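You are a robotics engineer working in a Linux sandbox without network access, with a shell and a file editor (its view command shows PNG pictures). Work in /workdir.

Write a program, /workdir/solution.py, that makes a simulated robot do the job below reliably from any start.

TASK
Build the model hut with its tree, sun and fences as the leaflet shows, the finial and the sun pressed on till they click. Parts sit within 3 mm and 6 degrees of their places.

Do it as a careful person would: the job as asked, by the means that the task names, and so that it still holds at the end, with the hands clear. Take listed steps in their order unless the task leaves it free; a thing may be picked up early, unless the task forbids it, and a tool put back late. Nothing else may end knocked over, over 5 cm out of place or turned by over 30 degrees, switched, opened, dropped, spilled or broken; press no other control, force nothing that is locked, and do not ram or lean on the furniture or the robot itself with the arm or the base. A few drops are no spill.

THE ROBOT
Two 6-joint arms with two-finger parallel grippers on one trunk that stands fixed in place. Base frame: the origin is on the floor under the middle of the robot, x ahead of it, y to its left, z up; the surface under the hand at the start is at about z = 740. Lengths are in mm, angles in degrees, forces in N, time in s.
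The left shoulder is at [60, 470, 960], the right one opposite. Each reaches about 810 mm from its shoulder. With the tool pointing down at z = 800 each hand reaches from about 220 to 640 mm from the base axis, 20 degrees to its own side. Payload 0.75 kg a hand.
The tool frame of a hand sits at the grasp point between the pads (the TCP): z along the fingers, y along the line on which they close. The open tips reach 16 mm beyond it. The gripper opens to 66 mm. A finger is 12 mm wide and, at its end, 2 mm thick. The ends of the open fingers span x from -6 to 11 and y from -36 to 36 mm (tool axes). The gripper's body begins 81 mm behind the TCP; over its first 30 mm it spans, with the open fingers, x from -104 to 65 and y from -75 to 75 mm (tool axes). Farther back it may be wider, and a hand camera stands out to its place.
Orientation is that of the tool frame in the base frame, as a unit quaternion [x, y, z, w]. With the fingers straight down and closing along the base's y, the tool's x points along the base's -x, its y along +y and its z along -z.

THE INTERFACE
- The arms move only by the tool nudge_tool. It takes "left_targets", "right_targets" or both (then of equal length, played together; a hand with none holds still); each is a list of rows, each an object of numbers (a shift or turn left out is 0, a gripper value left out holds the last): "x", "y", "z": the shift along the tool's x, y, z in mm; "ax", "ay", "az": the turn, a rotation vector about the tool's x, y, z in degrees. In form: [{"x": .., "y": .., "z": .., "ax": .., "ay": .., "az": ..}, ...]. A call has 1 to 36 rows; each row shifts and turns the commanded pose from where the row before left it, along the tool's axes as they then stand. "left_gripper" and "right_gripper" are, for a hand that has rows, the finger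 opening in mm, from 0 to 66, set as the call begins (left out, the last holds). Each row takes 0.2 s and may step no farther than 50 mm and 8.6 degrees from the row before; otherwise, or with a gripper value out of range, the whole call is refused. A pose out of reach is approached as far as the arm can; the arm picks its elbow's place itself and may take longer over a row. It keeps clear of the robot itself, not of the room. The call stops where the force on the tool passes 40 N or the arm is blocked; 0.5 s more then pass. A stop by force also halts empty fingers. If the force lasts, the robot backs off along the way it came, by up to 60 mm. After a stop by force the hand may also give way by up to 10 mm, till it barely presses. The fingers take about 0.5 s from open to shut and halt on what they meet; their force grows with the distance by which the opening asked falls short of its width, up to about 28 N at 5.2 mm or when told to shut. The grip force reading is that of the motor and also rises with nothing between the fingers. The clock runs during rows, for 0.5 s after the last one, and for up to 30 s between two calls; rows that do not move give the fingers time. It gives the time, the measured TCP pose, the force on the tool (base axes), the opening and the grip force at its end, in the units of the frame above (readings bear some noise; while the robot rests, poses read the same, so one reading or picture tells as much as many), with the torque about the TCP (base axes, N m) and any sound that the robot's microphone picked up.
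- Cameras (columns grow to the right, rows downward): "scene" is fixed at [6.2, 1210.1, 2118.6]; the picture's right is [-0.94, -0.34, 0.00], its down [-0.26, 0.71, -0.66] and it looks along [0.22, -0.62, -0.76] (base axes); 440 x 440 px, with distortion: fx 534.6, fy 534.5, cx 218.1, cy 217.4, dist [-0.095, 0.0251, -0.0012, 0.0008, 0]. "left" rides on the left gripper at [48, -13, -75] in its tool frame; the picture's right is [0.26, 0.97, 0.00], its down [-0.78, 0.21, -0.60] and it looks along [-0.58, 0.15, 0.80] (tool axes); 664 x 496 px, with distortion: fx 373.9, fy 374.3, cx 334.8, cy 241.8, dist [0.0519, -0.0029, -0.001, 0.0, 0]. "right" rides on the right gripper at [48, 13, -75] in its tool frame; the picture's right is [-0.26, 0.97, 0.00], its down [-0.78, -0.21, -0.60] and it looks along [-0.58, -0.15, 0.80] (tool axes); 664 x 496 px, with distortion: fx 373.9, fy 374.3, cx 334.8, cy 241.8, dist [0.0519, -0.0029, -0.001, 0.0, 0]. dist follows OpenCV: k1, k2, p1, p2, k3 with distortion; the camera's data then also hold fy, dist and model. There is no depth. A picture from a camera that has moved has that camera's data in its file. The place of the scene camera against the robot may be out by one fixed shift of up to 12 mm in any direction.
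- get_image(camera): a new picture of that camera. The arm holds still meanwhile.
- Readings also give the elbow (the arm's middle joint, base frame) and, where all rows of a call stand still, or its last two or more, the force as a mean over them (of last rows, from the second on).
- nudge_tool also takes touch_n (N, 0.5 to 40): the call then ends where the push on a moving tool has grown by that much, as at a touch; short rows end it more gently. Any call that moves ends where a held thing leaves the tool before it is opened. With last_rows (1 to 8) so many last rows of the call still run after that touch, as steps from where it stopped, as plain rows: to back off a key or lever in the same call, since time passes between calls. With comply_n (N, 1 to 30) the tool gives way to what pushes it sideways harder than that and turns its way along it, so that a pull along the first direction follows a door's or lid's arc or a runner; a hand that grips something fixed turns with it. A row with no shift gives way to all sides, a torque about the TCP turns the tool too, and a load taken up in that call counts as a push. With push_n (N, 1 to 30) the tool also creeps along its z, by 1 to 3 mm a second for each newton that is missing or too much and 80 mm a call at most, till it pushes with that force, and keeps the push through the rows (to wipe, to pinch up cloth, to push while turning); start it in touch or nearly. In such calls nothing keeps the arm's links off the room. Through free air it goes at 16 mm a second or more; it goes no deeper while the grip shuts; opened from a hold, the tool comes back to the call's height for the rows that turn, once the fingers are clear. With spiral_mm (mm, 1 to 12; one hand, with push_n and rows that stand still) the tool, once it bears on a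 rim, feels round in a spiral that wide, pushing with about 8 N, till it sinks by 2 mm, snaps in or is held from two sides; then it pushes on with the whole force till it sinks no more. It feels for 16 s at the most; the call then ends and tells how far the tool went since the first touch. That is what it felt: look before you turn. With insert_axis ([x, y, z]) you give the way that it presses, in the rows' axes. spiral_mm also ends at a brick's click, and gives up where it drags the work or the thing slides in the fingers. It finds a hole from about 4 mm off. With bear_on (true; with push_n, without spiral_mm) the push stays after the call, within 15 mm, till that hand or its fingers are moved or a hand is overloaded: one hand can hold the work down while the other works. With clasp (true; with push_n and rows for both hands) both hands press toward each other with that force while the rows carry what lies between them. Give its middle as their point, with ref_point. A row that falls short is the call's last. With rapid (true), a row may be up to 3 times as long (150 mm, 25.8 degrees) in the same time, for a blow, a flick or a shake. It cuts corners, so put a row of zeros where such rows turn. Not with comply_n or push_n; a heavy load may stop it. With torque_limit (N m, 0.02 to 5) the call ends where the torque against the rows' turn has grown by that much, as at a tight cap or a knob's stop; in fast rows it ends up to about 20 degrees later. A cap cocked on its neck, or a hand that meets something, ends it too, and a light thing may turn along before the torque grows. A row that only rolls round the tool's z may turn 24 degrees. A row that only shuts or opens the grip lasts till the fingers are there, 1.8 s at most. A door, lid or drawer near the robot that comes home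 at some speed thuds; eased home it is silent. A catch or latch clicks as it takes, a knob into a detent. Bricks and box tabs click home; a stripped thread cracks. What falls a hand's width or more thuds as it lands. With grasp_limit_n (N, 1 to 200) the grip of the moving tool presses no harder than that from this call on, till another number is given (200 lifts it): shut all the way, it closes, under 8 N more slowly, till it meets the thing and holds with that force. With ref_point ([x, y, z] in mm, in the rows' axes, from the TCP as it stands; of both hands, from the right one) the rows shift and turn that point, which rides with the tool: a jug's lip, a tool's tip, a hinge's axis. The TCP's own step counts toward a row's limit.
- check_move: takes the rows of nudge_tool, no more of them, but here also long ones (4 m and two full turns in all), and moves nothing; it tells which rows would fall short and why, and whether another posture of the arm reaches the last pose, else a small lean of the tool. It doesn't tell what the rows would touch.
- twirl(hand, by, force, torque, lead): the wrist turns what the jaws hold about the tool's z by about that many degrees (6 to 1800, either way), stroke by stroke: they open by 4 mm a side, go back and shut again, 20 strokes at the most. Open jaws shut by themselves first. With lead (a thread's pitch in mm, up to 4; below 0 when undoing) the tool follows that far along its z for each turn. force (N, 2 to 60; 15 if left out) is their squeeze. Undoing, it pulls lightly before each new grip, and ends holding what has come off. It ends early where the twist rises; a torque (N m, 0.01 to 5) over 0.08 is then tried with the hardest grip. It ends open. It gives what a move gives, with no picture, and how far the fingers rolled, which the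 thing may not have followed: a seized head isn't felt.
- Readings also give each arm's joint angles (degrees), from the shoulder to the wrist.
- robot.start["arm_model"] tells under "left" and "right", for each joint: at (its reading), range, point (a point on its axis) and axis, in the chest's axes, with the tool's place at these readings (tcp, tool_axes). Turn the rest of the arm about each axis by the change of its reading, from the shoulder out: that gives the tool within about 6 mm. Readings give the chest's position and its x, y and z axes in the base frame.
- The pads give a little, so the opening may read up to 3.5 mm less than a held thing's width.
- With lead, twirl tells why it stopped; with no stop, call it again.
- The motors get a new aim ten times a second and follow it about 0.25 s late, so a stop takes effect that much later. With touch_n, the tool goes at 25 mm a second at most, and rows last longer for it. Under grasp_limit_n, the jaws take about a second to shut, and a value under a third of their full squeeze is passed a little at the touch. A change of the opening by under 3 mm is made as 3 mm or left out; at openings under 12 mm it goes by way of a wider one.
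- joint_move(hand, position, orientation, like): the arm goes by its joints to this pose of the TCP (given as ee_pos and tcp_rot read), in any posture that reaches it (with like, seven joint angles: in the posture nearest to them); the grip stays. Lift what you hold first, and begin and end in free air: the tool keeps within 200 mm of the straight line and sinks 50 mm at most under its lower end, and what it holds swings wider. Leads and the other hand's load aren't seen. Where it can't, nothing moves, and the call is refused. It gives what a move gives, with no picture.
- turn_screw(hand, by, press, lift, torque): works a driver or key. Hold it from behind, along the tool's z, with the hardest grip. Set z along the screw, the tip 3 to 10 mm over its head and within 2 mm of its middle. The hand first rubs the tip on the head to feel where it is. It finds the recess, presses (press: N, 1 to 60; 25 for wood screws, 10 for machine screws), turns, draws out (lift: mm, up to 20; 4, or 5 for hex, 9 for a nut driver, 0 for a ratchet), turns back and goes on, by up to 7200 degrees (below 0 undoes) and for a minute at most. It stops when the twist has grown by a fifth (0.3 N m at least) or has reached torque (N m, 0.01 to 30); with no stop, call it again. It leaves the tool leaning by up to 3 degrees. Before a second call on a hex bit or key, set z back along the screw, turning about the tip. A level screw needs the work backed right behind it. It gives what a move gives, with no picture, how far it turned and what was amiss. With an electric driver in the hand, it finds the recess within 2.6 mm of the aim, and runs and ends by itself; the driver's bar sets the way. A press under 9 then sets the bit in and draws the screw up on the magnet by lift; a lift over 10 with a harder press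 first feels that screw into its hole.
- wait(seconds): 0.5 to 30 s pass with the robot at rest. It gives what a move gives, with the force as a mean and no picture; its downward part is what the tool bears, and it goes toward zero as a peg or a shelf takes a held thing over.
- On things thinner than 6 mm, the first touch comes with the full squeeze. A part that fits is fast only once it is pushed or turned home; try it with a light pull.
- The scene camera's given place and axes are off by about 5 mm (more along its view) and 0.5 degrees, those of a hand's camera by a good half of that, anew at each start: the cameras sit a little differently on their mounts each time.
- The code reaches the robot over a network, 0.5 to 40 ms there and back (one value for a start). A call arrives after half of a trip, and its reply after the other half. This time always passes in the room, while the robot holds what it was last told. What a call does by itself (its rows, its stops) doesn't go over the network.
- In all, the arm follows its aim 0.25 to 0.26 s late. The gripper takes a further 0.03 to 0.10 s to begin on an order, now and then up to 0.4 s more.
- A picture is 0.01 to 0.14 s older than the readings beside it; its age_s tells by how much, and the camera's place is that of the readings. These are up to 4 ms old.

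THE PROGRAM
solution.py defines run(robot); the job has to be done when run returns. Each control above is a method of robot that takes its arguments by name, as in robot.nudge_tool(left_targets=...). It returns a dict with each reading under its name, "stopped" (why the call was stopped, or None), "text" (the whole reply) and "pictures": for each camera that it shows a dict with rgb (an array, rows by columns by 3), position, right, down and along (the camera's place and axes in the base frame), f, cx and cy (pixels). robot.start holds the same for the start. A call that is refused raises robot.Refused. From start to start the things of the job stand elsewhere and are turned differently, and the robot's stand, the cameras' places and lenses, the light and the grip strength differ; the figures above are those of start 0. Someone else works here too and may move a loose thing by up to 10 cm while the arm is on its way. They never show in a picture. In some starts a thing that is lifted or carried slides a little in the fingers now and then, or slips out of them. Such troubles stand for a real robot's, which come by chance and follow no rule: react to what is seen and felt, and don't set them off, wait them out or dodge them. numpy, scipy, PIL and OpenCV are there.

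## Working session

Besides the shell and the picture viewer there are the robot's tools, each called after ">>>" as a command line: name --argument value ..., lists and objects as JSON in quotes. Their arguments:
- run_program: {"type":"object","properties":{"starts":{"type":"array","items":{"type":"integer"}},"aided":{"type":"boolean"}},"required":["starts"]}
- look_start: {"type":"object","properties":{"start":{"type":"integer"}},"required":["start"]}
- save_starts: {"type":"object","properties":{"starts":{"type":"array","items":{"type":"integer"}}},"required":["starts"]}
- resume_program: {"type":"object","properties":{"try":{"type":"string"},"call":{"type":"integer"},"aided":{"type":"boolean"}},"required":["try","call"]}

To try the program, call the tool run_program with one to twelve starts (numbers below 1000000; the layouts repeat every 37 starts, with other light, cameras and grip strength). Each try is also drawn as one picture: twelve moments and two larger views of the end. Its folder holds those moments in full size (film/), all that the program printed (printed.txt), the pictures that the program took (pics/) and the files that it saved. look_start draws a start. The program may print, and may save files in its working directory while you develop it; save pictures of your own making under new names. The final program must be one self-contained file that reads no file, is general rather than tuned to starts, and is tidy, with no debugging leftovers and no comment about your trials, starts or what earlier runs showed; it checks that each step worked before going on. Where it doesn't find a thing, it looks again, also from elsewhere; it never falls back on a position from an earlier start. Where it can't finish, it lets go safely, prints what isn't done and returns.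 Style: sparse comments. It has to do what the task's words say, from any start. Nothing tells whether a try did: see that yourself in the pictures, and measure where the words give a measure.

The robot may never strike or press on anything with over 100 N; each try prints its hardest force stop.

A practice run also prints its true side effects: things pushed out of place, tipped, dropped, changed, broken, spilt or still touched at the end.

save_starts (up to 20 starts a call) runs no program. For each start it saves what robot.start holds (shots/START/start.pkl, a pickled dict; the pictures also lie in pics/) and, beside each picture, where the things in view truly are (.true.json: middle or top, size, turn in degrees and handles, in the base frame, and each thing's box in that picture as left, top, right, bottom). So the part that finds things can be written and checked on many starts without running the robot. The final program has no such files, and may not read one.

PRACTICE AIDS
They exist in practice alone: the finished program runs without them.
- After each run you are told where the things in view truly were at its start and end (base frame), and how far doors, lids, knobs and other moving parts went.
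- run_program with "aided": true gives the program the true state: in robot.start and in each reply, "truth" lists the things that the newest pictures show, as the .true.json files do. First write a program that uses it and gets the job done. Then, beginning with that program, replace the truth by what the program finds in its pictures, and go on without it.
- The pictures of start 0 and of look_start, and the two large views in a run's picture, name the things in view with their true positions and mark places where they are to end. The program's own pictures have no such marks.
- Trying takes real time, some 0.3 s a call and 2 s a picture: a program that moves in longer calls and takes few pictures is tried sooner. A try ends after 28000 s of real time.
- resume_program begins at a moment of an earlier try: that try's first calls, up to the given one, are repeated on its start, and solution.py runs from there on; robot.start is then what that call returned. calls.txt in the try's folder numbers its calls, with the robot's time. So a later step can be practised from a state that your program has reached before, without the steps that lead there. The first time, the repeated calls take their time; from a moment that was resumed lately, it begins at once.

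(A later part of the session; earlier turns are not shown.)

>>> run_program --starts '[68,69,70,72,73,111,112,113,114,115,116,117]'

```text
start 68: the program ran to its end; ended at 1494 s after 804 calls; force stops 0; side effects: none; picture: runs/031_start68/film.png
truly, at the start (base frame, mm): model lawn middle [452.0, 33.0, 753.0], turned -173.0 degrees; grooved corner post middle [347.0, 461.0, 789.0], turned -92.0 degrees; grooved corner post middle [344.0, 405.0, 789.0], turned -92.0 degrees; grooved corner post middle [342.0, 349.0, 789.0], turned -92.0 degrees; grooved corner post middle [340.0, 294.0, 789.0], turned -92.0 degrees; door wall middle [483.0, 427.0, 783.0], turned -92.0 degrees; window wall middle [479.0, 317.0, 783.0], turned -92.0 degrees; plain wall middle [558.0, 424.0, 783.0], turned -92.0 degrees; plain wall middle [554.0, 314.0, 783.0], turned -92.0 degrees; picket fence middle [411.0, 430.0, 770.0], turned -92.0 degrees; picket fence middle [407.0, 320.0, 770.0], turned -92.0 degrees; large roof tier middle [538.0, -187.0, 772.0], turned -89.0 degrees; medium roof tier middle [384.0, -183.0, 776.0], turned -89.0 degrees; small roof tier middle [369.0, -311.0, 775.0], turned -89.0 degrees; tree trunk middle [459.0, -335.0, 801.0], turned -89.0 degrees; large tree crown middle [517.0, -322.0, 769.0], turned -89.0 degrees
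truly, at the end (base frame, mm): model lawn middle [412.0, 74.0, 753.0], turned -179.0 degrees; grooved corner post middle [392.0, 98.0, 795.0], turned -89.0 degrees; grooved corner post middle [476.0, 100.0, 795.0], turned -179.0 degrees; grooved corner post middle [394.0, 14.0, 795.0], turned 1.0 degrees; grooved corner post middle [478.0, 16.0, 795.0], turned 91.0 degrees; door wall middle [435.0, 99.0, 801.0], turned 1.0 degrees; plain wall middle [477.0, 58.0, 801.0], turned -89.0 degrees; picket fence middle [488.0, 156.0, 778.0], turned 1.0 degrees; picket fence middle [376.0, 153.0, 778.0], turned 1.0 degrees; large roof tier middle [436.0, 57.0, 850.0], turned -43.0 degrees; medium roof tier middle [437.0, 56.0, 875.0], turned 17.0 degrees; small roof tier middle [436.0, 56.0, 897.0], turned 62.0 degrees; large tree crown middle [306.0, 32.0, 839.0], turned -58.0 degrees; small tree crown middle [305.0, 33.0, 863.0], turned -158.0 degrees; sun pole middle [542.0, 5.0, 829.0], turned -89.0 degrees; roof finial middle [436.0, 56.0, 912.0], turned 60.0 degrees
The model is built.

start 69: the program ran to its end; ended at 1629 s after 807 calls; force stops 0; side effects: none; picture: runs/031_start69/film.png
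truly, at the start (base frame, mm): model lawn middle [438.0, -41.0, 753.0], turned -83.0 degrees; grooved corner post middle [335.0, 358.0, 789.0], turned -83.0 degrees; grooved corner post middle [342.0, 302.0, 789.0], turned -83.0 degrees; grooved corner post middle [349.0, 247.0, 789.0], turned -83.0 degrees; grooved corner post middle [356.0, 191.0, 789.0], turned -83.0 degrees; door wall middle [475.0, 347.0, 783.0], turned -83.0 degrees; window wall middle [490.0, 238.0, 783.0], turned -83.0 degrees; plain wall middle [550.0, 357.0, 783.0], turned -83.0 degrees; plain wall middle [564.0, 248.0, 783.0], turned -83.0 degrees; picket fence middle [404.0, 338.0, 770.0], turned -83.0 degrees; picket fence middle [418.0, 229.0, 770.0], turned -83.0 degrees; large roof tier middle [534.0, -299.0, 772.0], turned -90.0 degrees; medium roof tier middle [380.0, -291.0, 776.0], turned -90.0 degrees; small roof tier middle [362.0, -419.0, 775.0], turned -90.0 degrees; tree trunk middle [452.0, -445.0, 801.0], turned -90.0 degrees; large tree crown middle [510.0, -433.0, 769.0], turned -90.0 degrees
truly, at the end (base frame, mm): model lawn middle [363.0, -1.0, 753.0], turned -84.0 degrees; grooved corner post middle [342.0, -24.0, 795.0], turned 6.0 degrees; grooved corner post middle [332.0, 60.0, 795.0], turned -84.0 degrees; grooved corner post middle [416.0, 69.0, 795.0], turned -174.0 degrees; door wall middle [337.0, 19.0, 801.0], turned -84.0 degrees; plain wall middle [373.0, 64.0, 801.0], turned 5.0 degrees; picket fence middle [275.0, 68.0, 778.0], turned -84.0 degrees; picket fence middle [287.0, -44.0, 778.0], turned 96.0 degrees; large roof tier middle [379.0, 22.0, 850.0], turned -53.0 degrees; medium roof tier middle [379.0, 22.0, 875.0], turned -26.0 degrees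; small roof tier middle [379.0, 23.0, 897.0], turned 41.0 degrees; large tree crown middle [416.0, -104.0, 839.0], turned -38.0 degrees; small tree crown middle [415.0, -104.0, 863.0], turned -22.0 degrees; sun pole middle [420.0, 134.0, 829.0], turned -118.0 degrees; roof finial middle [379.0, 23.0, 912.0], turned 6.0 degrees; wooden sun middle [420.0, 134.0, 909.0], turned 45.0 degrees
Looking again: the medium roof slipped out of the fingers.
Looking again: the medium roof is not where it was.
The model is built.

start 70: the program ran to its end; ended at 1422 s after 753 calls; force stops 0; side effects: none; picture: runs/031_start70/film.png
truly, at the start (base frame, mm): model lawn middle [473.0, 4.0, 753.0], turned -92.0 degrees; grooved corner post middle [338.0, 445.0, 789.0], turned -85.0 degrees; grooved corner post middle [343.0, 390.0, 789.0], turned -85.0 degrees; grooved corner post middle [348.0, 334.0, 789.0], turned -85.0 degrees; grooved corner post middle [352.0, 278.0, 789.0], turned -85.0 degrees; door wall middle [478.0, 428.0, 783.0], turned -85.0 degrees; window wall middle [487.0, 319.0, 783.0], turned -85.0 degrees; plain wall middle [553.0, 435.0, 783.0], turned -85.0 degrees; plain wall middle [562.0, 325.0, 783.0], turned -85.0 degrees; picket fence middle [406.0, 422.0, 770.0], turned -85.0 degrees; picket fence middle [416.0, 312.0, 770.0], turned -85.0 degrees; large roof tier middle [534.0, -249.0, 772.0], turned -90.0 degrees; medium roof tier middle [380.0, -241.0, 776.0], turned -90.0 degrees; small roof tier middle [362.0, -369.0, 775.0], turned -90.0 degrees; tree trunk middle [452.0, -395.0, 801.0], turned -90.0 degrees; large tree crown middle [520.0, -413.0, 769.0], turned 157.0 degrees
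truly, at the end (base frame, mm): model lawn middle [342.0, 5.0, 753.0], turned -91.0 degrees; grooved corner post middle [319.0, 69.0, 795.0], turned -91.0 degrees; plain wall middle [361.0, 69.0, 801.0], turned -1.0 degrees; picket fence middle [263.0, 85.0, 778.0], turned -91.0 degrees; picket fence middle [261.0, -28.0, 778.0], turned -91.0 degrees; large roof tier middle [361.0, 26.0, 850.0], turned -46.0 degrees; medium roof tier middle [360.0, 26.0, 875.0], turned -31.0 degrees; small roof tier middle [360.0, 25.0, 897.0], turned -117.0 degrees; large tree crown middle [379.0, -104.0, 839.0], turned -158.0 degrees; small tree crown middle [380.0, -104.0, 863.0], turned 121.0 degrees; sun pole middle [416.0, 131.0, 829.0], turned -120.0 degrees; roof finial middle [360.0, 25.0, 912.0], turned 14.0 degrees; wooden sun middle [416.0, 131.0, 909.0], turned -65.0 degrees; hut wall board middle [453.0, 371.0, 749.0], turned -85.0 degrees; hut roof board middle [460.0, -295.0, 749.0], turned -90.0 degrees
The model is built.

start 72: the program ran to its end; ended at 1836 s after 945 calls; force stops 0; side effects: none; picture: runs/031_start72/film.png
truly, at the start (base frame, mm): model lawn middle [519.0, 162.0, 753.0], turned -94.0 degrees; grooved corner post middle [344.0, 589.0, 789.0], turned -87.0 degrees; grooved corner post middle [346.0, 533.0, 789.0], turned -87.0 degrees; grooved corner post middle [349.0, 477.0, 789.0], turned -87.0 degrees; grooved corner post middle [352.0, 421.0, 789.0], turned -87.0 degrees; door wall middle [483.0, 567.0, 783.0], turned -87.0 degrees; window wall middle [488.0, 457.0, 783.0], turned -87.0 degrees; plain wall middle [558.0, 570.0, 783.0], turned -87.0 degrees; plain wall middle [563.0, 460.0, 783.0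], turned -87.0 degrees; picket fence middle [411.0, 563.0, 770.0], turned -87.0 degrees; picket fence middle [416.0, 453.0, 770.0], turned -87.0 degrees; large roof tier middle [537.0, -111.0, 772.0], turned -95.0 degrees; medium roof tier middle [384.0, -90.0, 776.0], turned -95.0 degrees; small roof tier middle [352.0, -237.0, 775.0], turned -101.0 degrees; tree trunk middle [444.0, -250.0, 801.0], turned -95.0 degrees; large tree crown middle [503.0, -242.0, 769.0], turned -95.0 degrees
truly, at the end (base frame, mm): model lawn middle [443.0, 175.0, 753.0], turned -125.0 degrees; grooved corner post middle [411.0, 172.0, 795.0], turned -35.0 degrees; grooved corner post middle [460.0, 241.0, 795.0], turned -125.0 degrees; grooved corner post middle [529.0, 193.0, 795.0], turned 145.0 degrees; door wall middle [436.0, 207.0, 801.0], turned 55.0 degrees; plain wall middle [494.0, 217.0, 801.0], turned -36.0 degrees; picket fence middle [422.0, 285.0, 778.0], turned 55.0 degrees; picket fence middle [358.0, 193.0, 778.0], turned -125.0 degrees; large roof tier middle [470.0, 182.0, 850.0], turned -50.0 degrees; medium roof tier middle [470.0, 182.0, 875.0], turned 41.0 degrees; small roof tier middle [470.0, 182.0, 897.0], turned -61.0 degrees; tree trunk middle [414.0, 64.0, 809.0], turned -22.0 degrees; large tree crown middle [414.0, 64.0, 839.0], turned -75.0 degrees; small tree crown middle [414.0, 64.0, 863.0], turned -160.0 degrees; sun pole middle [576.0, 238.0, 829.0], turned -126.0 degrees; roof finial middle [470.0, 182.0, 912.0], turned 68.0 degrees
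Looking again: the large crown is not where it was.
The model is built.

start 73: the program ran to its end; ended at 1398 s after 737 calls; force stops 0; side effects: none; picture: runs/031_start73/film.png
truly, at the start (base frame, mm): model lawn middle [451.0, -69.0, 753.0], turned -83.0 degrees; grooved corner post middle [330.0, 356.0, 789.0], turned -90.0 degrees; grooved corner post middle [330.0, 300.0, 789.0], turned -90.0 degrees; grooved corner post middle [330.0, 244.0, 789.0], turned -90.0 degrees; grooved corner post middle [331.0, 188.0, 789.0], turned -90.0 degrees; door wall middle [468.0, 328.0, 783.0], turned -90.0 degrees; window wall middle [469.0, 218.0, 783.0], turned -90.0 degrees; plain wall middle [543.0, 328.0, 783.0], turned -90.0 degrees; plain wall middle [544.0, 218.0, 783.0], turned -90.0 degrees; picket fence middle [396.0, 327.0, 770.0], turned -90.0 degrees; picket fence middle [397.0, 217.0, 770.0], turned -90.0 degrees; large roof tier middle [535.0, -335.0, 772.0], turned -90.0 degrees; medium roof tier middle [381.0, -328.0, 776.0], turned -90.0 degrees; small roof tier middle [362.0, -515.0, 774.0], turned -108.0 degrees; tree trunk middle [453.0, -482.0, 801.0], turned -90.0 degrees; large tree crown middle [511.0, -469.0, 769.0], turned -90.0 degrees
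truly, at the end (base frame, mm): model lawn middle [347.0, -26.0, 753.0], turned -90.0 degrees; grooved corner post middle [323.0, -46.0, 795.0], turned 0.0 degrees; grooved corner post middle [323.0, 39.0, 795.0], turned -90.0 degrees; grooved corner post middle [407.0, 38.0, 795.0], turned 180.0 degrees; door wall middle [323.0, -3.0, 801.0], turned -91.0 degrees; window wall middle [365.0, -46.0, 801.0], turned 180.0 degrees; plain wall middle [366.0, 38.0, 801.0], turned -1.0 degrees; picket fence middle [267.0, 53.0, 778.0], turned -91.0 degrees; picket fence middle [266.0, -59.0, 778.0], turned -90.0 degrees; large roof tier middle [366.0, -4.0, 850.0], turned -45.0 degrees; medium roof tier middle [366.0, -4.0, 875.0], turned -45.0 degrees; small roof tier middle [365.0, -4.0, 897.0], turned 42.0 degrees; tree trunk middle [386.0, -134.0, 809.0], turned -45.0 degrees; large tree crown middle [386.0, -134.0, 839.0], turned -46.0 degrees; small tree crown middle [386.0, -134.0, 863.0], turned -28.0 degrees; sun pole middle [420.0, 102.0, 829.0], turned -136.0 degrees
The model is built.

start 111: the program ran to its end; ended at 1787 s after 951 calls; force stops 0; side effects: none; picture: runs/031_start111/film.png
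truly, at the start (base frame, mm): model lawn middle [465.0, 174.0, 753.0], turned 0.0 degrees; grooved corner post middle [354.0, 531.0, 789.0], turned -90.0 degrees; grooved corner post middle [354.0, 475.0, 789.0], turned -90.0 degrees; grooved corner post middle [353.0, 419.0, 789.0], turned -90.0 degrees; grooved corner post middle [353.0, 363.0, 789.0], turned -90.0 degrees; door wall middle [492.0, 501.0, 783.0], turned -90.0 degrees; window wall middle [491.0, 391.0, 783.0], turned -90.0 degrees; plain wall middle [567.0, 501.0, 783.0], turned -90.0 degrees; plain wall middle [566.0, 391.0, 783.0], turned -90.0 degrees; picket fence middle [420.0, 502.0, 770.0], turned -90.0 degrees; picket fence middle [419.0, 392.0, 770.0], turned -90.0 degrees; large roof tier middle [533.0, -151.0, 772.0], turned -93.0 degrees; medium roof tier middle [379.0, -134.0, 776.0], turned -93.0 degrees; small roof tier middle [339.0, -323.0, 773.0], turned -145.0 degrees; tree trunk middle [443.0, -292.0, 801.0], turned -93.0 degrees; large tree crown middle [501.0, -283.0, 769.0], turned -93.0 degrees
truly, at the end (base frame, mm): model lawn middle [415.0, 177.0, 753.0], turned 1.0 degrees; grooved corner post middle [435.0, 153.0, 795.0], turned 91.0 degrees; grooved corner post middle [351.0, 152.0, 795.0], turned 1.0 degrees; grooved corner post middle [434.0, 237.0, 795.0], turned -179.0 degrees; grooved corner post middle [350.0, 237.0, 795.0], turned -89.0 degrees; plain wall middle [350.0, 194.0, 801.0], turned -89.0 degrees; plain wall middle [391.0, 237.0, 801.0], turned -179.0 degrees; picket fence middle [338.0, 96.0, 778.0], turned 1.0 degrees; picket fence middle [450.0, 98.0, 778.0], turned -179.0 degrees; large roof tier middle [392.0, 194.0, 850.0], turned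 -149.0 degrees; medium roof tier middle [392.0, 194.0, 875.0], turned -179.0 degrees; small roof tier middle [393.0, 194.0, 897.0], turned 5.0 degrees; sun pole middle [285.0, 247.0, 829.0], turned -135.0 degrees; roof finial middle [393.0, 194.0, 912.0], turned 46.0 degrees; wooden sun middle [285.0, 247.0, 909.0], turned 14.0 degrees; hut wall board middle [461.0, 447.0, 749.0], turned -90.0 degrees
The model is built.

start 112: the program ran to its end; ended at 1514 s after 806 calls; force stops 0; side effects: none; picture: runs/031_start112/film.png
truly, at the start (base frame, mm): model lawn middle [521.0, -7.0, 753.0], turned -88.0 degrees; grooved corner post middle [391.0, 382.0, 789.0], turned -92.0 degrees; grooved corner post middle [389.0, 326.0, 789.0], turned -92.0 degrees; grooved corner post middle [386.0, 270.0, 789.0], turned -92.0 degrees; grooved corner post middle [384.0, 214.0, 789.0], turned -92.0 degrees; door wall middle [528.0, 347.0, 783.0], turned -92.0 degrees; window wall middle [523.0, 237.0, 783.0], turned -92.0 degrees; plain wall middle [603.0, 344.0, 783.0], turned -92.0 degrees; plain wall middle [598.0, 234.0, 783.0], turned -92.0 degrees; picket fence middle [456.0, 350.0, 770.0], turned -92.0 degrees; picket fence middle [451.0, 240.0, 770.0], turned -92.0 degrees; large roof tier middle [584.0, -315.0, 772.0], turned -89.0 degrees; medium roof tier middle [430.0, -309.0, 776.0], turned -89.0 degrees; small roof tier middle [414.0, -437.0, 775.0], turned -89.0 degrees; tree trunk middle [504.0, -462.0, 801.0], turned -89.0 degrees; large tree crown middle [562.0, -450.0, 769.0], turned -89.0 degrees
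truly, at the end (base frame, mm): model lawn middle [413.0, -1.0, 753.0], turned -85.0 degrees; grooved corner post middle [391.0, -23.0, 795.0], turned 5.0 degrees; grooved corner post middle [383.0, 61.0, 795.0], turned -85.0 degrees; grooved corner post middle [468.0, 68.0, 795.0], turned -175.0 degrees; door wall middle [387.0, 19.0, 801.0], turned -85.0 degrees; window wall middle [433.0, -20.0, 801.0], turned -175.0 degrees; plain wall middle [426.0, 65.0, 801.0], turned 4.0 degrees; picket fence middle [327.0, 71.0, 778.0], turned -85.0 degrees; picket fence middle [336.0, -41.0, 778.0], turned -86.0 degrees; large roof tier middle [430.0, 22.0, 850.0], turned -52.0 degrees; medium roof tier middle [430.0, 22.0, 875.0], turned -11.0 degrees; small roof tier middle [430.0, 23.0, 897.0], turned 107.0 degrees; sun pole middle [474.0, 133.0, 829.0], turned -115.0 degrees; roof finial middle [430.0, 23.0, 912.0], turned 15.0 degrees; wooden sun middle [474.0, 133.0, 909.0], turned -106.0 degrees; hut roof board middle [511.0, -362.0, 749.0], turned -89.0 degrees
Looking again: the small roof slipped out of the fingers.
The model is built.

start 113: the program ran to its end; ended at 1668 s after 918 calls; force stops 0; side effects: none; picture: runs/031_start113/film.png
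truly, at the start (base frame, mm): model lawn middle [458.0, 32.0, 753.0], turned 35.0 degrees; grooved corner post middle [349.0, 445.0, 789.0], turned -89.0 degrees; grooved corner post middle [350.0, 389.0, 789.0], turned -89.0 degrees; grooved corner post middle [351.0, 333.0, 789.0], turned -89.0 degrees; grooved corner post middle [352.0, 277.0, 789.0], turned -89.0 degrees; door wall middle [488.0, 418.0, 783.0], turned -89.0 degrees; window wall middle [490.0, 308.0, 783.0], turned -89.0 degrees; plain wall middle [563.0, 419.0, 783.0], turned -89.0 degrees; plain wall middle [565.0, 309.0, 783.0], turned -89.0 degrees; picket fence middle [416.0, 417.0, 770.0], turned -89.0 degrees; picket fence middle [418.0, 307.0, 770.0], turned -89.0 degrees; large roof tier middle [535.0, -274.0, 772.0], turned -92.0 degrees; medium roof tier middle [381.0, -261.0, 776.0], turned -92.0 degrees; small roof tier middle [345.0, -415.0, 775.0], turned 15.0 degrees; tree trunk middle [449.0, -417.0, 801.0], turned -92.0 degrees; large tree crown middle [507.0, -407.0, 769.0], turned -92.0 degrees
truly, at the end (base frame, mm): model lawn middle [388.0, 37.0, 753.0], turned 78.0 degrees; grooved corner post middle [416.0, 52.0, 795.0], turned 168.0 degrees; grooved corner post middle [399.0, -30.0, 795.0], turned 78.0 degrees; grooved corner post middle [333.0, 69.0, 795.0], turned -102.0 degrees; door wall middle [408.0, 11.0, 801.0], turned -102.0 degrees; window wall middle [375.0, 60.0, 801.0], turned 168.0 degrees; plain wall middle [358.0, -22.0, 801.0], turned -12.0 degrees; plain wall middle [325.0, 28.0, 801.0], turned 78.0 degrees; picket fence middle [451.0, -55.0, 778.0], turned 78.0 degrees; picket fence middle [473.0, 54.0, 778.0], turned -102.0 degrees; large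 roof tier middle [366.0, 19.0, 850.0], turned -58.0 degrees; medium roof tier middle [366.0, 19.0, 875.0], turned 32.0 degrees; small roof tier middle [366.0, 18.0, 897.0], turned -13.0 degrees; tree trunk middle [371.0, 151.0, 809.0], turned -30.0 degrees; large tree crown middle [371.0, 151.0, 839.0], turned 108.0 degrees; small tree crown middle [371.0, 151.0, 863.0], turned -97.0 degrees
Not done: the sun was not seen to click.

start 114: the program ran to its end; ended at 1613 s after 862 calls; force stops 0; side effects: none; picture: runs/031_start114/film.png
truly, at the start (base frame, mm): model lawn middle [461.0, 76.0, 753.0], turned -1.0 degrees; grooved corner post middle [342.0, 470.0, 789.0], turned -91.0 degrees; grooved corner post middle [341.0, 414.0, 789.0], turned -91.0 degrees; grooved corner post middle [340.0, 358.0, 789.0], turned -91.0 degrees; grooved corner post middle [339.0, 302.0, 789.0], turned -91.0 degrees; door wall middle [480.0, 438.0, 783.0], turned -91.0 degrees; window wall middle [477.0, 328.0, 783.0], turned -91.0 degrees; plain wall middle [555.0, 436.0, 783.0], turned -91.0 degrees; plain wall middle [552.0, 326.0, 783.0], turned -91.0 degrees; picket fence middle [408.0, 440.0, 770.0], turned -91.0 degrees; picket fence middle [405.0, 330.0, 770.0], turned -91.0 degrees; large roof tier middle [545.0, -192.0, 772.0], turned -87.0 degrees; medium roof tier middle [391.0, -192.0, 776.0], turned -87.0 degrees; small roof tier middle [377.0, -383.0, 773.0], turned 122.0 degrees; tree trunk middle [470.0, -342.0, 801.0], turned -87.0 degrees; large tree crown middle [527.0, -327.0, 769.0], turned -87.0 degrees
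truly, at the end (base frame, mm): model lawn middle [412.0, 50.0, 753.0], turned 1.0 degrees; grooved corner post middle [432.0, 26.0, 795.0], turned 91.0 degrees; grooved corner post middle [348.0, 24.0, 795.0], turned 1.0 degrees; grooved corner post middle [431.0, 110.0, 795.0], turned -179.0 degrees; grooved corner post middle [346.0, 108.0, 795.0], turned -89.0 degrees; door wall middle [390.0, 25.0, 801.0], turned 1.0 degrees; plain wall middle [347.0, 66.0, 801.0], turned -89.0 degrees; picket fence middle [336.0, -32.0, 778.0], turned 1.0 degrees; picket fence middle [448.0, -29.0, 778.0], turned 1.0 degrees; large roof tier middle [389.0, 66.0, 850.0], turned -58.0 degrees; medium roof tier middle [390.0, 66.0, 875.0], turned -14.0 degrees; small roof tier middle [390.0, 67.0, 897.0], turned -88.0 degrees; tree trunk middle [519.0, 92.0, 809.0], turned -106.0 degrees; large tree crown middle [518.0, 92.0, 839.0], turned -90.0 degrees; small tree crown middle [519.0, 92.0, 863.0], turned -156.0 degrees; sun pole middle [282.0, 119.0, 829.0], turned -148.0 degrees
The model is built.

start 115: the program ran to its end; ended at 1490 s after 806 calls; force stops 0; side effects: none; picture: runs/031_start115/film.png
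truly, at the start (base frame, mm): model lawn middle [514.0, 46.0, 753.0], turned -89.0 degrees; grooved corner post middle [385.0, 435.0, 789.0], turned -85.0 degrees; grooved corner post middle [390.0, 379.0, 789.0], turned -85.0 degrees; grooved corner post middle [395.0, 323.0, 789.0], turned -85.0 degrees; grooved corner post middle [400.0, 268.0, 789.0], turned -85.0 degrees; door wall middle [525.0, 418.0, 783.0], turned -85.0 degrees; window wall middle [535.0, 309.0, 783.0], turned -85.0 degrees; plain wall middle [600.0, 425.0, 783.0], turned -85.0 degrees; plain wall middle [610.0, 315.0, 783.0], turned -85.0 degrees; picket fence middle [454.0, 412.0, 770.0], turned -85.0 degrees; picket fence middle [464.0, 302.0, 770.0], turned -85.0 degrees; large roof tier middle [584.0, -249.0, 772.0], turned -90.0 degrees; medium roof tier middle [430.0, -241.0, 776.0], turned -90.0 degrees; small roof tier middle [412.0, -369.0, 775.0], turned -90.0 degrees; tree trunk middle [502.0, -395.0, 801.0], turned -90.0 degrees; large tree crown middle [560.0, -383.0, 769.0], turned -90.0 degrees
truly, at the end (base frame, mm): model lawn middle [402.0, 27.0, 753.0], turned -88.0 degrees; grooved corner post middle [375.0, 91.0, 795.0], turned -88.0 degrees; grooved corner post middle [460.0, 93.0, 795.0], turned -178.0 degrees; plain wall middle [418.0, 92.0, 801.0], turned 1.0 degrees; picket fence middle [319.0, 102.0, 778.0], turned -88.0 degrees; picket fence middle [323.0, -9.0, 778.0], turned 92.0 degrees; large roof tier middle [419.0, 50.0, 850.0], turned -58.0 degrees; medium roof tier middle [420.0, 50.0, 875.0], turned -103.0 degrees; small roof tier middle [419.0, 50.0, 897.0], turned -148.0 degrees; tree trunk middle [445.0, -79.0, 809.0], turned -56.0 degrees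; large tree crown middle [445.0, -79.0, 839.0], turned -58.0 degrees; small tree crown middle [445.0, -79.0, 863.0], turned 109.0 degrees; sun pole middle [470.0, 158.0, 829.0], turned -121.0 degrees; roof finial middle [419.0, 50.0, 912.0], turned 46.0 degrees; wooden sun middle [470.0, 158.0, 909.0], turned -113.0 degrees; hut wall board middle [501.0, 361.0, 749.0], turned -85.0 degrees
Looking again: the large crown is not where it was.
The model is built.

start 116: the program ran to its end; ended at 1813 s after 956 calls; force stops 0; side effects: none; picture: runs/031_start116/film.png
truly, at the start (base frame, mm): model lawn middle [538.0, 78.0, 753.0], turned -91.0 degrees; grooved corner post middle [396.0, 510.0, 789.0], turned -94.0 degrees; grooved corner post middle [392.0, 454.0, 789.0], turned -94.0 degrees; grooved corner post middle [389.0, 398.0, 789.0], turned -94.0 degrees; grooved corner post middle [385.0, 342.0, 789.0], turned -94.0 degrees; door wall middle [532.0, 471.0, 783.0], turned -94.0 degrees; window wall middle [524.0, 362.0, 783.0], turned -94.0 degrees; plain wall middle [607.0, 466.0, 783.0], turned -94.0 degrees; plain wall middle [599.0, 356.0, 783.0], turned -94.0 degrees; picket fence middle [460.0, 476.0, 770.0], turned -94.0 degrees; picket fence middle [452.0, 367.0, 770.0], turned -94.0 degrees; large roof tier middle [582.0, -180.0, 772.0], turned -88.0 degrees; medium roof tier middle [428.0, -177.0, 776.0], turned -88.0 degrees; small roof tier middle [393.0, -336.0, 775.0], turned 89.0 degrees; tree trunk middle [505.0, -329.0, 801.0], turned -88.0 degrees; large tree crown middle [562.0, -315.0, 769.0], turned -88.0 degrees
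truly, at the end (base frame, mm): model lawn middle [406.0, 58.0, 753.0], turned -90.0 degrees; grooved corner post middle [382.0, 37.0, 795.0], turned 0.0 degrees; grooved corner post middle [382.0, 122.0, 795.0], turned -90.0 degrees; grooved corner post middle [467.0, 122.0, 795.0], turned 180.0 degrees; door wall middle [383.0, 80.0, 801.0], turned 89.0 degrees; plain wall middle [425.0, 122.0, 801.0], turned 0.0 degrees; picket fence middle [327.0, 135.0, 778.0], turned 90.0 degrees; picket fence middle [327.0, 23.0, 778.0], turned -90.0 degrees; large roof tier middle [424.0, 79.0, 850.0], turned -71.0 degrees; medium roof tier middle [424.0, 79.0, 875.0], turned -166.0 degrees; small roof tier middle [424.0, 80.0, 897.0], turned -121.0 degrees; large tree crown middle [447.0, -50.0, 839.0], turned -60.0 degrees; small tree crown middle [446.0, -51.0, 863.0], turned -137.0 degrees; sun pole middle [478.0, 185.0, 829.0], turned -121.0 degrees; roof finial middle [424.0, 80.0, 912.0], turned 45.0 degrees; hut wall board middle [497.0, 419.0, 749.0], turned -94.0 degrees
Looking again: no room for the hand.
The model is built.

start 117: the program ran to its end; ended at 1826 s after 946 calls; force stops 0; side effects: none; picture: runs/031_start117/film.png
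truly, at the start (base frame, mm): model lawn middle [431.0, 132.0, 753.0], turned 96.0 degrees; grooved corner post middle [341.0, 535.0, 789.0], turned -92.0 degrees; grooved corner post middle [339.0, 479.0, 789.0], turned -92.0 degrees; grooved corner post middle [336.0, 423.0, 789.0], turned -92.0 degrees; grooved corner post middle [334.0, 367.0, 789.0], turned -92.0 degrees; door wall middle [478.0, 500.0, 783.0], turned -92.0 degrees; window wall middle [473.0, 390.0, 783.0], turned -92.0 degrees; plain wall middle [553.0, 496.0, 783.0], turned -92.0 degrees; plain wall middle [548.0, 387.0, 783.0], turned -92.0 degrees; picket fence middle [406.0, 503.0, 770.0], turned -92.0 degrees; picket fence middle [401.0, 393.0, 770.0], turned -92.0 degrees; large roof tier middle [534.0, -149.0, 772.0], turned -90.0 degrees; medium roof tier middle [380.0, -141.0, 776.0], turned -90.0 degrees; small roof tier middle [344.0, -309.0, 775.0], turned 88.0 degrees; tree trunk middle [452.0, -295.0, 801.0], turned -90.0 degrees; large tree crown middle [529.0, -313.0, 769.0], turned 52.0 degrees
truly, at the end (base frame, mm): model lawn middle [361.0, 102.0, 753.0], turned 89.0 degrees; grooved corner post middle [383.0, 37.0, 795.0], turned 89.0 degrees; grooved corner post middle [299.0, 39.0, 795.0], turned -1.0 degrees; plain wall middle [341.0, 38.0, 801.0], turned -1.0 degrees; picket fence middle [439.0, 23.0, 778.0], turned -91.0 degrees; picket fence middle [441.0, 135.0, 778.0], turned -91.0 degrees; large roof tier middle [342.0, 81.0, 851.0], turned -62.0 degrees; medium roof tier middle [342.0, 82.0, 876.0], turned -107.0 degrees; small roof tier middle [342.0, 82.0, 898.0], turned 57.0 degrees; tree trunk middle [323.0, 211.0, 809.0], turned -1.0 degrees;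 large tree crown middle [323.0, 210.0, 839.0], turned 157.0 degrees; small tree crown middle [323.0, 211.0, 863.0], turned 97.0 degrees; sun pole middle [287.0, -24.0, 829.0], turned -150.0 degrees; roof finial middle [342.0, 82.0, 912.0], turned -1.0 degrees; wooden sun middle [287.0, -24.0, 909.0], turned 101.0 degrees; hut wall board middle [446.0, 446.0, 749.0], turned -92.0 degrees
The model is built.
```

```bash
cd /workdir; ls runs/031_start113 runs/031_start113/film; ls runs/031_start113/pics | wc -l; cat runs/031_start113/printed.txt; tail -5 runs/031_start113/calls.txt | cut -c1-200; ls runs/031_start113/pics | tail -30
```

```text
runs/031_start113:
calls.txt
film
film.png
pics
printed.txt
solution.py

runs/031_start113/film:
00_0s.png
01_43s.png
02_110s.png
03_199s.png
04_283s.png
05_395s.png
06_548s.png
07_755s.png
08_986s.png
09_1233s.png
10_1444s.png
11_1668s.png
464
Not done: the sun was not seen to click.
914 1656.5 s nudge_tool
915 1656.5 s get_image
916 1662.0 s nudge_tool
917 1662.0 s get_image
918 1667.8 s nudge_tool
935_right.json
935_right.png
938_left.json
938_left.png
939_right.json
939_right.png
949_left.json
949_left.png
950_right.json
950_right.png
953_left.json
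953_left.png
956_left.json
956_left.png
958_left.json
958_left.png
960_left.json
960_left.png
963_right.json
963_right.png
965_right.json
965_right.png
968_left.json
968_left.png
970_left.json
970_left.png
973_right.json
973_right.png
975_right.json
975_right.png
```

View /workdir/runs/031_start113/film.png

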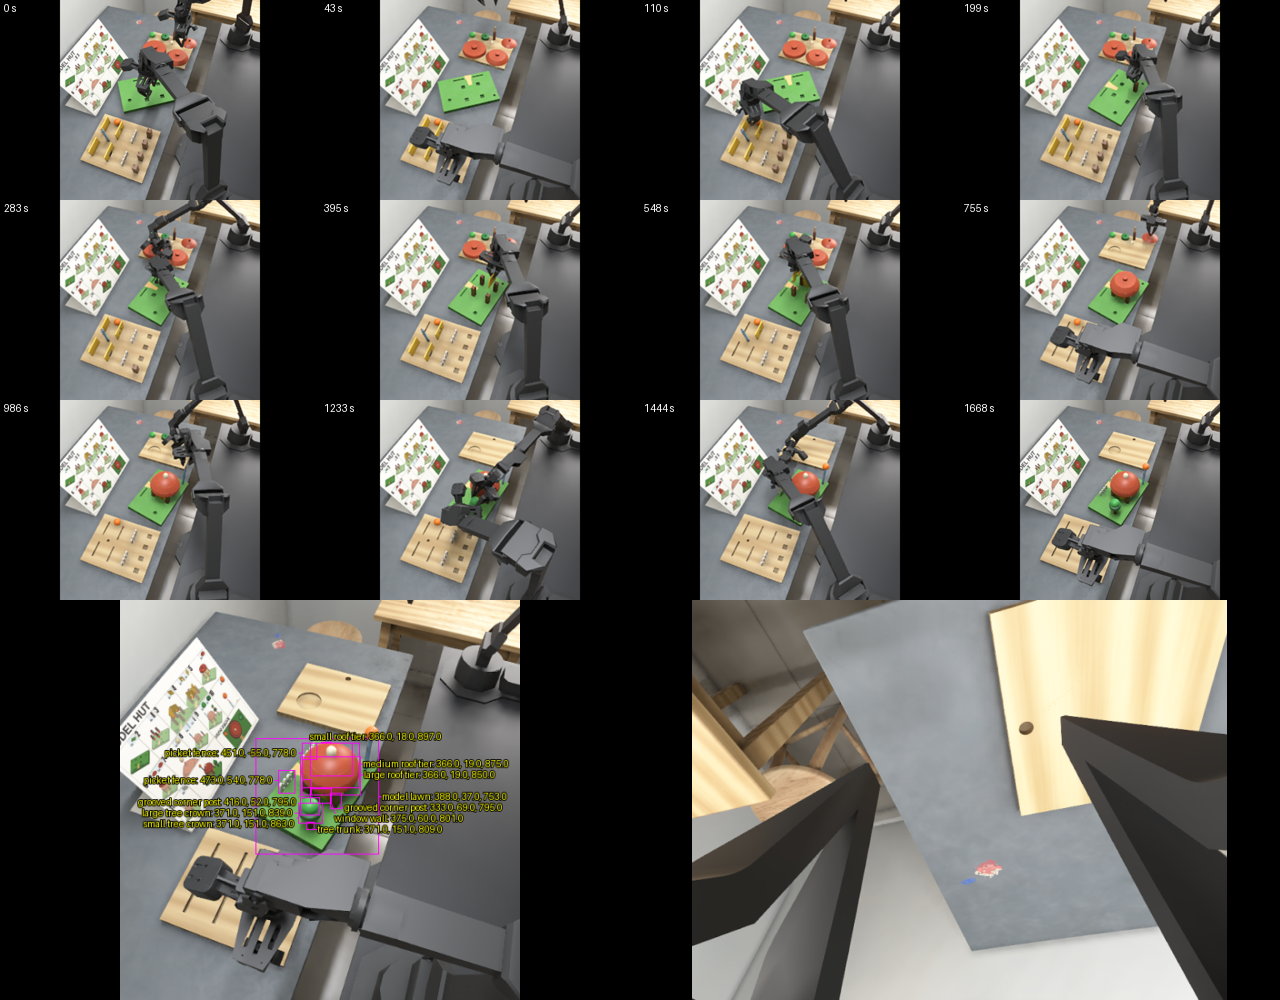

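```bash
cd /workdir; cp solution.py final_031.py; awk '$1>=740 && $1<=918 {printf "%s:%s%s ", $1, int($2), ($4=="get_image"?"P":"")}' runs/031_start113/calls.txt; echo; ls runs/031_start113/pics | grep png | tail -70 | tr '\n' ' '; cat shots/0/pics/000_scene.true.json | head -c 700
```

```text
740:1344 741:1345 742:1347 743:1348 744:1349 745:1350 746:1352 747:1352P 748:1352P 749:1354 750:1363 751:1370 752:1370P 753:1370P 754:1371 755:1373 756:1374 757:1375 758:1376 759:1378 760:1379 761:1380 762:1382 763:1382 764:1384 765:1384P 766:1384P 767:1387 768:1388 769:1388P 770:1389P 771:1390 772:1391 773:1392 774:1393 775:1395 776:1396 777:1397 778:1399 779:1400 780:1401 781:1402 782:1403 783:1405 784:1405P 785:1405P 786:1409 787:1417 788:1421 789:1421P 790:1422 791:1423 792:1424 793:1425 794:1426 795:1427 796:1428 797:1431 798:1431P 799:1436 800:1443 801:1443P 802:1443P 803:1445 804:1446 805:1447 806:1448 807:1449 808:1450 809:1451 810:1455 811:1457 812:1457P 813:1457P 814:1459 815:1460 816:1460P 817:1460P 818:1462 819:1463 820:1464 821:1465 822:1466 823:1467 824:1468 825:1472 826:1474 827:1476 828:1477 829:1478 830:1480 831:1482 832:1482P 833:1482P 834:1502 835:1510 836:1510P 837:1511 838:1512 839:1513 840:1514 841:1515 842:1517 843:1519 844:1519P 845:1527 846:1529 847:1529P 848:1531 849:1532 850:1533 851:1534 852:1536 853:1538 854:1538P 855:1542 856:1547 857:1547P 858:1548 859:1549 860:1550 861:1551 862:1552 863:1554 864:1556 865:1556P 866:1560 867:1567 868:1567P 869:1567P 870:1569 871:1570 872:1571 873:1572 874:1573 875:1578 876:1579 877:1579P 878:1579P 879:1581 880:1582 881:1583P 882:1583P 883:1585 884:1586 885:1586 886:1587 887:1588 888:1593 889:1595 890:1597 891:1599 892:1599P 893:1599P 894:1604 895:1606 896:1606P 897:1610 898:1610P 899:1615 900:1615P 901:1619 902:1619P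 903:1625 904:1629 905:1629P 906:1633 907:1633P 908:1637 909:1641 910:1641P 911:1647 912:1647P 913:1652 914:1656 915:1656P 916:1662 917:1662P 918:1667 
692_left.png 707_right.png 708_left.png 711_right.png 718_right.png 721_left.png 722_right.png 736_left.png 737_right.png 740_left.png 742_left.png 744_left.png 746_left.png 753_left.png 756_right.png 757_left.png 768_right.png 769_left.png 773_right.png 774_left.png 778_right.png 779_left.png 782_right.png 783_left.png 787_left.png 788_right.png 801_left.png 802_right.png 807_left.png 808_right.png 820_left.png 821_right.png 824_left.png 825_right.png 839_left.png 840_right.png 844_left.png 853_left.png 857_right.png 858_left.png 868_right.png 869_left.png 872_right.png 873_left.png 888_right.png 889_left.png 892_left.png 900_left.png 904_left.png 911_left.png 914_right.png 922_right.png 925_left.png 926_right.png 934_left.png 935_right.png 938_left.png 939_right.png 949_left.png 950_right.png 953_left.png 956_left.png 958_left.png 960_left.png 963_right.png 965_right.png 968_left.png 970_left.png 973_right.png 975_right.png {"time_s": 0.0, "things": [{"name": "model lawn", "centre": [465.0, 174.0, 753.0], "size": [300.0, 200.0, 26.0], "yaw": 0.0, "tilt": 0, "foot_top_z": [740.0, 766.0], "box": [134, 199, 242, 270]}, {"name": "grooved corner post", "centre": [354.0, 531.0, 789.0], "size": [20.0, 20.0, 82.0], "yaw": -90.0, "tilt": 0, "foot_top_z": [748.0, 830.0], "box": [173, 316, 184, 337]}, {"name": "grooved corner post", "centre": [354.0, 475.0, 789.0], "size": [20.0, 20.0, 82.0], "yaw": -90.0, "tilt": 0, "foot_top_z": [748.0, 830.0], "box": [180, 299, 191, 321]}, {"name": "grooved corner post", "centre": [354.0, 419.0, 789.0], "size": [20.0, 20.0, 82.0], "yaw": -90.0, "tilt": 0, "foot_top_z": [748.0, 830.0], 
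```

```bash
cd /workdir; cat > solution.py <<'EOF'
def run(robot):
    for cam in ('left', 'right', 'scene'):
        r = robot.get_image(camera=cam)
        t = r.get('truth')
        things = t['things'] if isinstance(t, dict) else t
        print(cam, [(x['name'], x['centre'], x.get('foot_top_z')) for x in things if 'sun' in x['name'] or 'finial' in x['name']])
EOF
```

```text
(no output)
```

>>> resume_program --try "031_start113" --call 785 --aided true

```text
start 113: the program ran to its end; ended at 1406 s after 3 calls; force stops 0; side effects: none; picture: runs/032_start113/film.png
truly, at the start (base frame, mm): model lawn middle [458.0, 32.0, 753.0], turned 35.0 degrees; grooved corner post middle [349.0, 445.0, 789.0], turned -89.0 degrees; grooved corner post middle [350.0, 389.0, 789.0], turned -89.0 degrees; grooved corner post middle [351.0, 333.0, 789.0], turned -89.0 degrees; grooved corner post middle [352.0, 277.0, 789.0], turned -89.0 degrees; door wall middle [488.0, 418.0, 783.0], turned -89.0 degrees; window wall middle [490.0, 308.0, 783.0], turned -89.0 degrees; plain wall middle [563.0, 419.0, 783.0], turned -89.0 degrees; plain wall middle [565.0, 309.0, 783.0], turned -89.0 degrees; picket fence middle [416.0, 417.0, 770.0], turned -89.0 degrees; picket fence middle [418.0, 307.0, 770.0], turned -89.0 degrees; large roof tier middle [535.0, -274.0, 772.0], turned -92.0 degrees; medium roof tier middle [381.0, -261.0, 776.0], turned -92.0 degrees; small roof tier middle [345.0, -415.0, 775.0], turned 15.0 degrees; tree trunk middle [449.0, -417.0, 801.0], turned -92.0 degrees; large tree crown middle [507.0, -407.0, 769.0], turned -92.0 degrees
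truly, at the end (base frame, mm): model lawn middle [388.0, 37.0, 753.0], turned 78.0 degrees; grooved corner post middle [416.0, 52.0, 795.0], turned 168.0 degrees; grooved corner post middle [399.0, -30.0, 795.0], turned 78.0 degrees; grooved corner post middle [333.0, 69.0, 795.0], turned -102.0 degrees; grooved corner post middle [316.0, -13.0, 795.0], turned -12.0 degrees; window wall middle [375.0, 60.0, 801.0], turned 168.0 degrees; plain wall middle [358.0, -22.0, 801.0], turned -12.0 degrees; plain wall middle [325.0, 28.0, 801.0], turned 78.0 degrees; picket fence middle [416.0, 417.0, 770.0], turned -89.0 degrees; picket fence middle [418.0, 307.0, 770.0], turned -89.0 degrees; large roof tier middle [366.0, 19.0, 850.0], turned -58.0 degrees; medium roof tier middle [366.0, 19.0, 875.0], turned 33.0 degrees; small roof tier middle [366.0, 19.0, 897.0], turned -12.0 degrees; tree trunk middle [371.0, 151.0, 809.0], turned -30.0 degrees; large tree crown middle [371.0, 151.0, 839.0], turned 108.0 degrees; small tree crown middle [371.0, 151.0, 863.0], turned -97.0 degrees
left []
right []
scene []
```

```bash
cd /workdir; cp final_031.py solution.py; python - <<'EOF'
import cv2, numpy as np
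names=['787_left','788_right','801_left','802_right','807_left','808_right','820_left','821_right','824_left','825_right','839_left','840_right']
tiles=[]
for n in names:
    im=cv2.imread('runs/031_start113/pics/%s.png'%n)
    t=cv2.resize(im,(443,331),interpolation=cv2.INTER_AREA); cv2.putText(t,n,(5,20),0,0.6,(0,255,255),2); tiles.append(t)
cv2.imwrite('v/a.png',np.vstack([np.hstack(tiles[i:i+4]) for i in (0,4,8)]))
EOF
```

```text
(no output)
```

View /workdir/v/a.png

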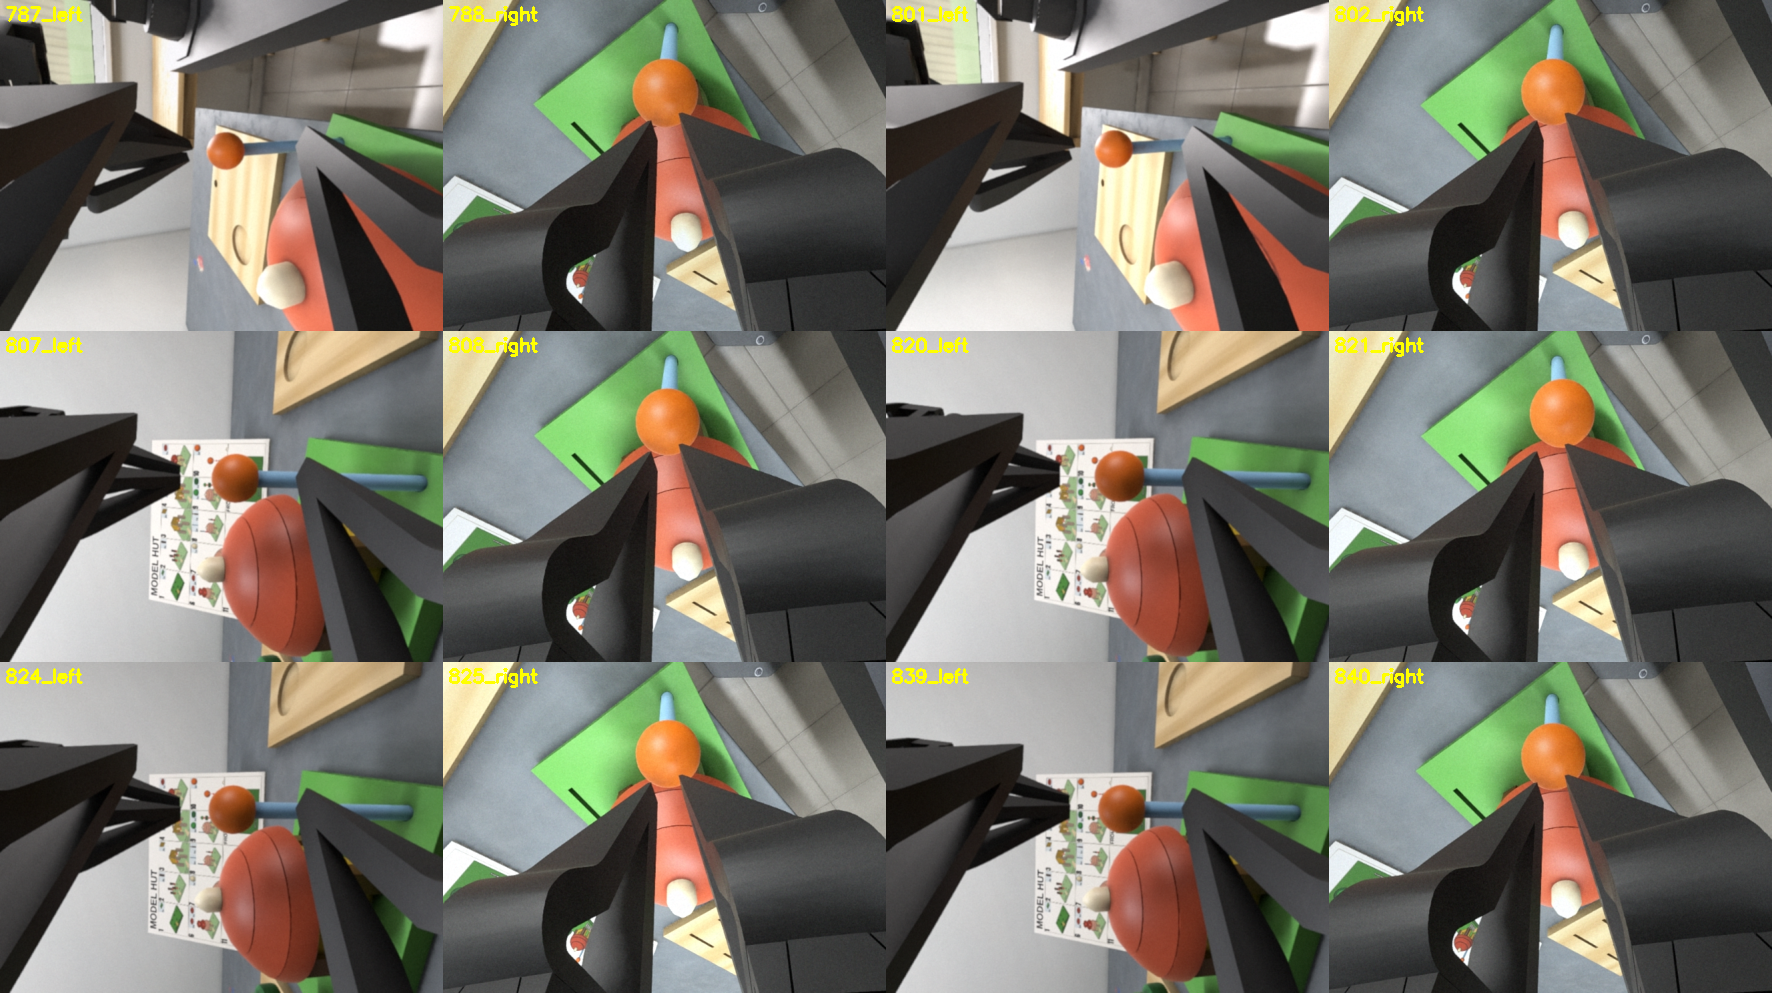

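```bash
cd /workdir; cat > solution.py <<'EOF'
def run(robot):
    def show(tag, r):
        t = r.get('truth')
        things = t['things'] if isinstance(t, dict) else t
        print(tag, len(things), [(x['name'], x['centre'], x.get('foot_top_z')) for x in things if 'sun' in x['name'] or 'finial' in x['name']])
    print(list(robot.start.keys()))
    show('start', robot.start)
    r = robot.nudge_tool(right_targets=[{'ay': -8.0}] * 3 + [{'z': -20.0}], left_targets=[{'ay': -8.0}] * 3 + [{'z': -20.0}])
    for k in range(3):
        for cam in ('left', 'right'):
            show(cam, robot.get_image(camera=cam))
        robot.nudge_tool(right_targets=[{'ay': 8.0}] * 3, left_targets=[{'ay': 8.0}] * 3)
EOF
```

```text
(no output)
```

>>> resume_program --try "031_start113" --call 785 --aided true

```text
start 113: the program ran to its end; ended at 1410 s after 10 calls; force stops 0; side effects: none; picture: runs/033_start113/film.png
truly, at the start (base frame, mm): model lawn middle [458.0, 32.0, 753.0], turned 35.0 degrees; grooved corner post middle [349.0, 445.0, 789.0], turned -89.0 degrees; grooved corner post middle [350.0, 389.0, 789.0], turned -89.0 degrees; grooved corner post middle [351.0, 333.0, 789.0], turned -89.0 degrees; grooved corner post middle [352.0, 277.0, 789.0], turned -89.0 degrees; door wall middle [488.0, 418.0, 783.0], turned -89.0 degrees; window wall middle [490.0, 308.0, 783.0], turned -89.0 degrees; plain wall middle [563.0, 419.0, 783.0], turned -89.0 degrees; plain wall middle [565.0, 309.0, 783.0], turned -89.0 degrees; picket fence middle [416.0, 417.0, 770.0], turned -89.0 degrees; picket fence middle [418.0, 307.0, 770.0], turned -89.0 degrees; large roof tier middle [535.0, -274.0, 772.0], turned -92.0 degrees; medium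 roof tier middle [381.0, -261.0, 776.0], turned -92.0 degrees; small roof tier middle [345.0, -415.0, 775.0], turned 15.0 degrees; tree trunk middle [449.0, -417.0, 801.0], turned -92.0 degrees; large tree crown middle [507.0, -407.0, 769.0], turned -92.0 degrees
truly, at the end (base frame, mm): model lawn middle [388.0, 37.0, 753.0], turned 78.0 degrees; grooved corner post middle [416.0, 52.0, 795.0], turned 168.0 degrees; grooved corner post middle [399.0, -30.0, 795.0], turned 78.0 degrees; grooved corner post middle [333.0, 69.0, 795.0], turned -102.0 degrees; grooved corner post middle [316.0, -13.0, 795.0], turned -12.0 degrees; window wall middle [375.0, 60.0, 801.0], turned 168.0 degrees; plain wall middle [358.0, -22.0, 801.0], turned -12.0 degrees; plain wall middle [325.0, 28.0, 801.0], turned 78.0 degrees; picket fence middle [416.0, 417.0, 770.0], turned -89.0 degrees; picket fence middle [418.0, 307.0, 770.0], turned -89.0 degrees; large roof tier middle [366.0, 19.0, 850.0], turned -58.0 degrees; medium roof tier middle [366.0, 19.0, 875.0], turned 33.0 degrees; small roof tier middle [366.0, 19.0, 897.0], turned -12.0 degrees; tree trunk middle [371.0, 151.0, 809.0], turned -30.0 degrees; large tree crown middle [371.0, 151.0, 839.0], turned 108.0 degrees; small tree crown middle [371.0, 151.0, 863.0], turned -97.0 degrees
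['stopped', 'text', 't', 'left_ee_pos', 'left_tcp_rot', 'left_force', 'left_torque', 'left_finger_gap', 'left_grasp_force', 'left_joint angles', 'left_elbow', 'right_ee_pos', 'right_tcp_rot', 'right_force', 'right_torque', 'right_finger_gap', 'right_grasp_force', 'right_joint angles', 'right_elbow', 'chest position', 'chest axes', 'taken', 'truth', 'pictures', 'arm_model']
start 16 []
left 16 []
right 16 []
left 16 []
right 16 []
left 16 []
right 16 []
```

```bash
cd /workdir; cat > solution.py <<'EOF'
def run(robot):
    def show(tag, r):
        t = r.get('truth')
        things = t['things'] if isinstance(t, dict) else t
        print(tag, len(things), [(x['name'], x['centre'], x.get('foot_top_z')) for x in things if 'sun' in x['name'] or 'finial' in x['name']])
    robot.nudge_tool(right_targets=[{'z': -30.0}] * 3, left_targets=[{'z': -30.0}] * 3)
    robot.joint_move(hand='right', position=[250, -620, 1000], orientation=[0, 1, 0, 0])
    robot.get_image(camera='right')
    for p in ([330, 330, 1030], [330, 270, 1030], [380, 300, 1030], [400, 380, 1030]):
        robot.joint_move(hand='left', position=p, orientation=[0, 1, 0, 0])
        robot.get_image(camera='left')
        show(p, robot.get_image(camera='scene'))
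    robot.joint_move(hand='left', position=[330, 300, 1030], orientation=[0, 1, 0, 0])
EOF
```

```text
(no output)
```

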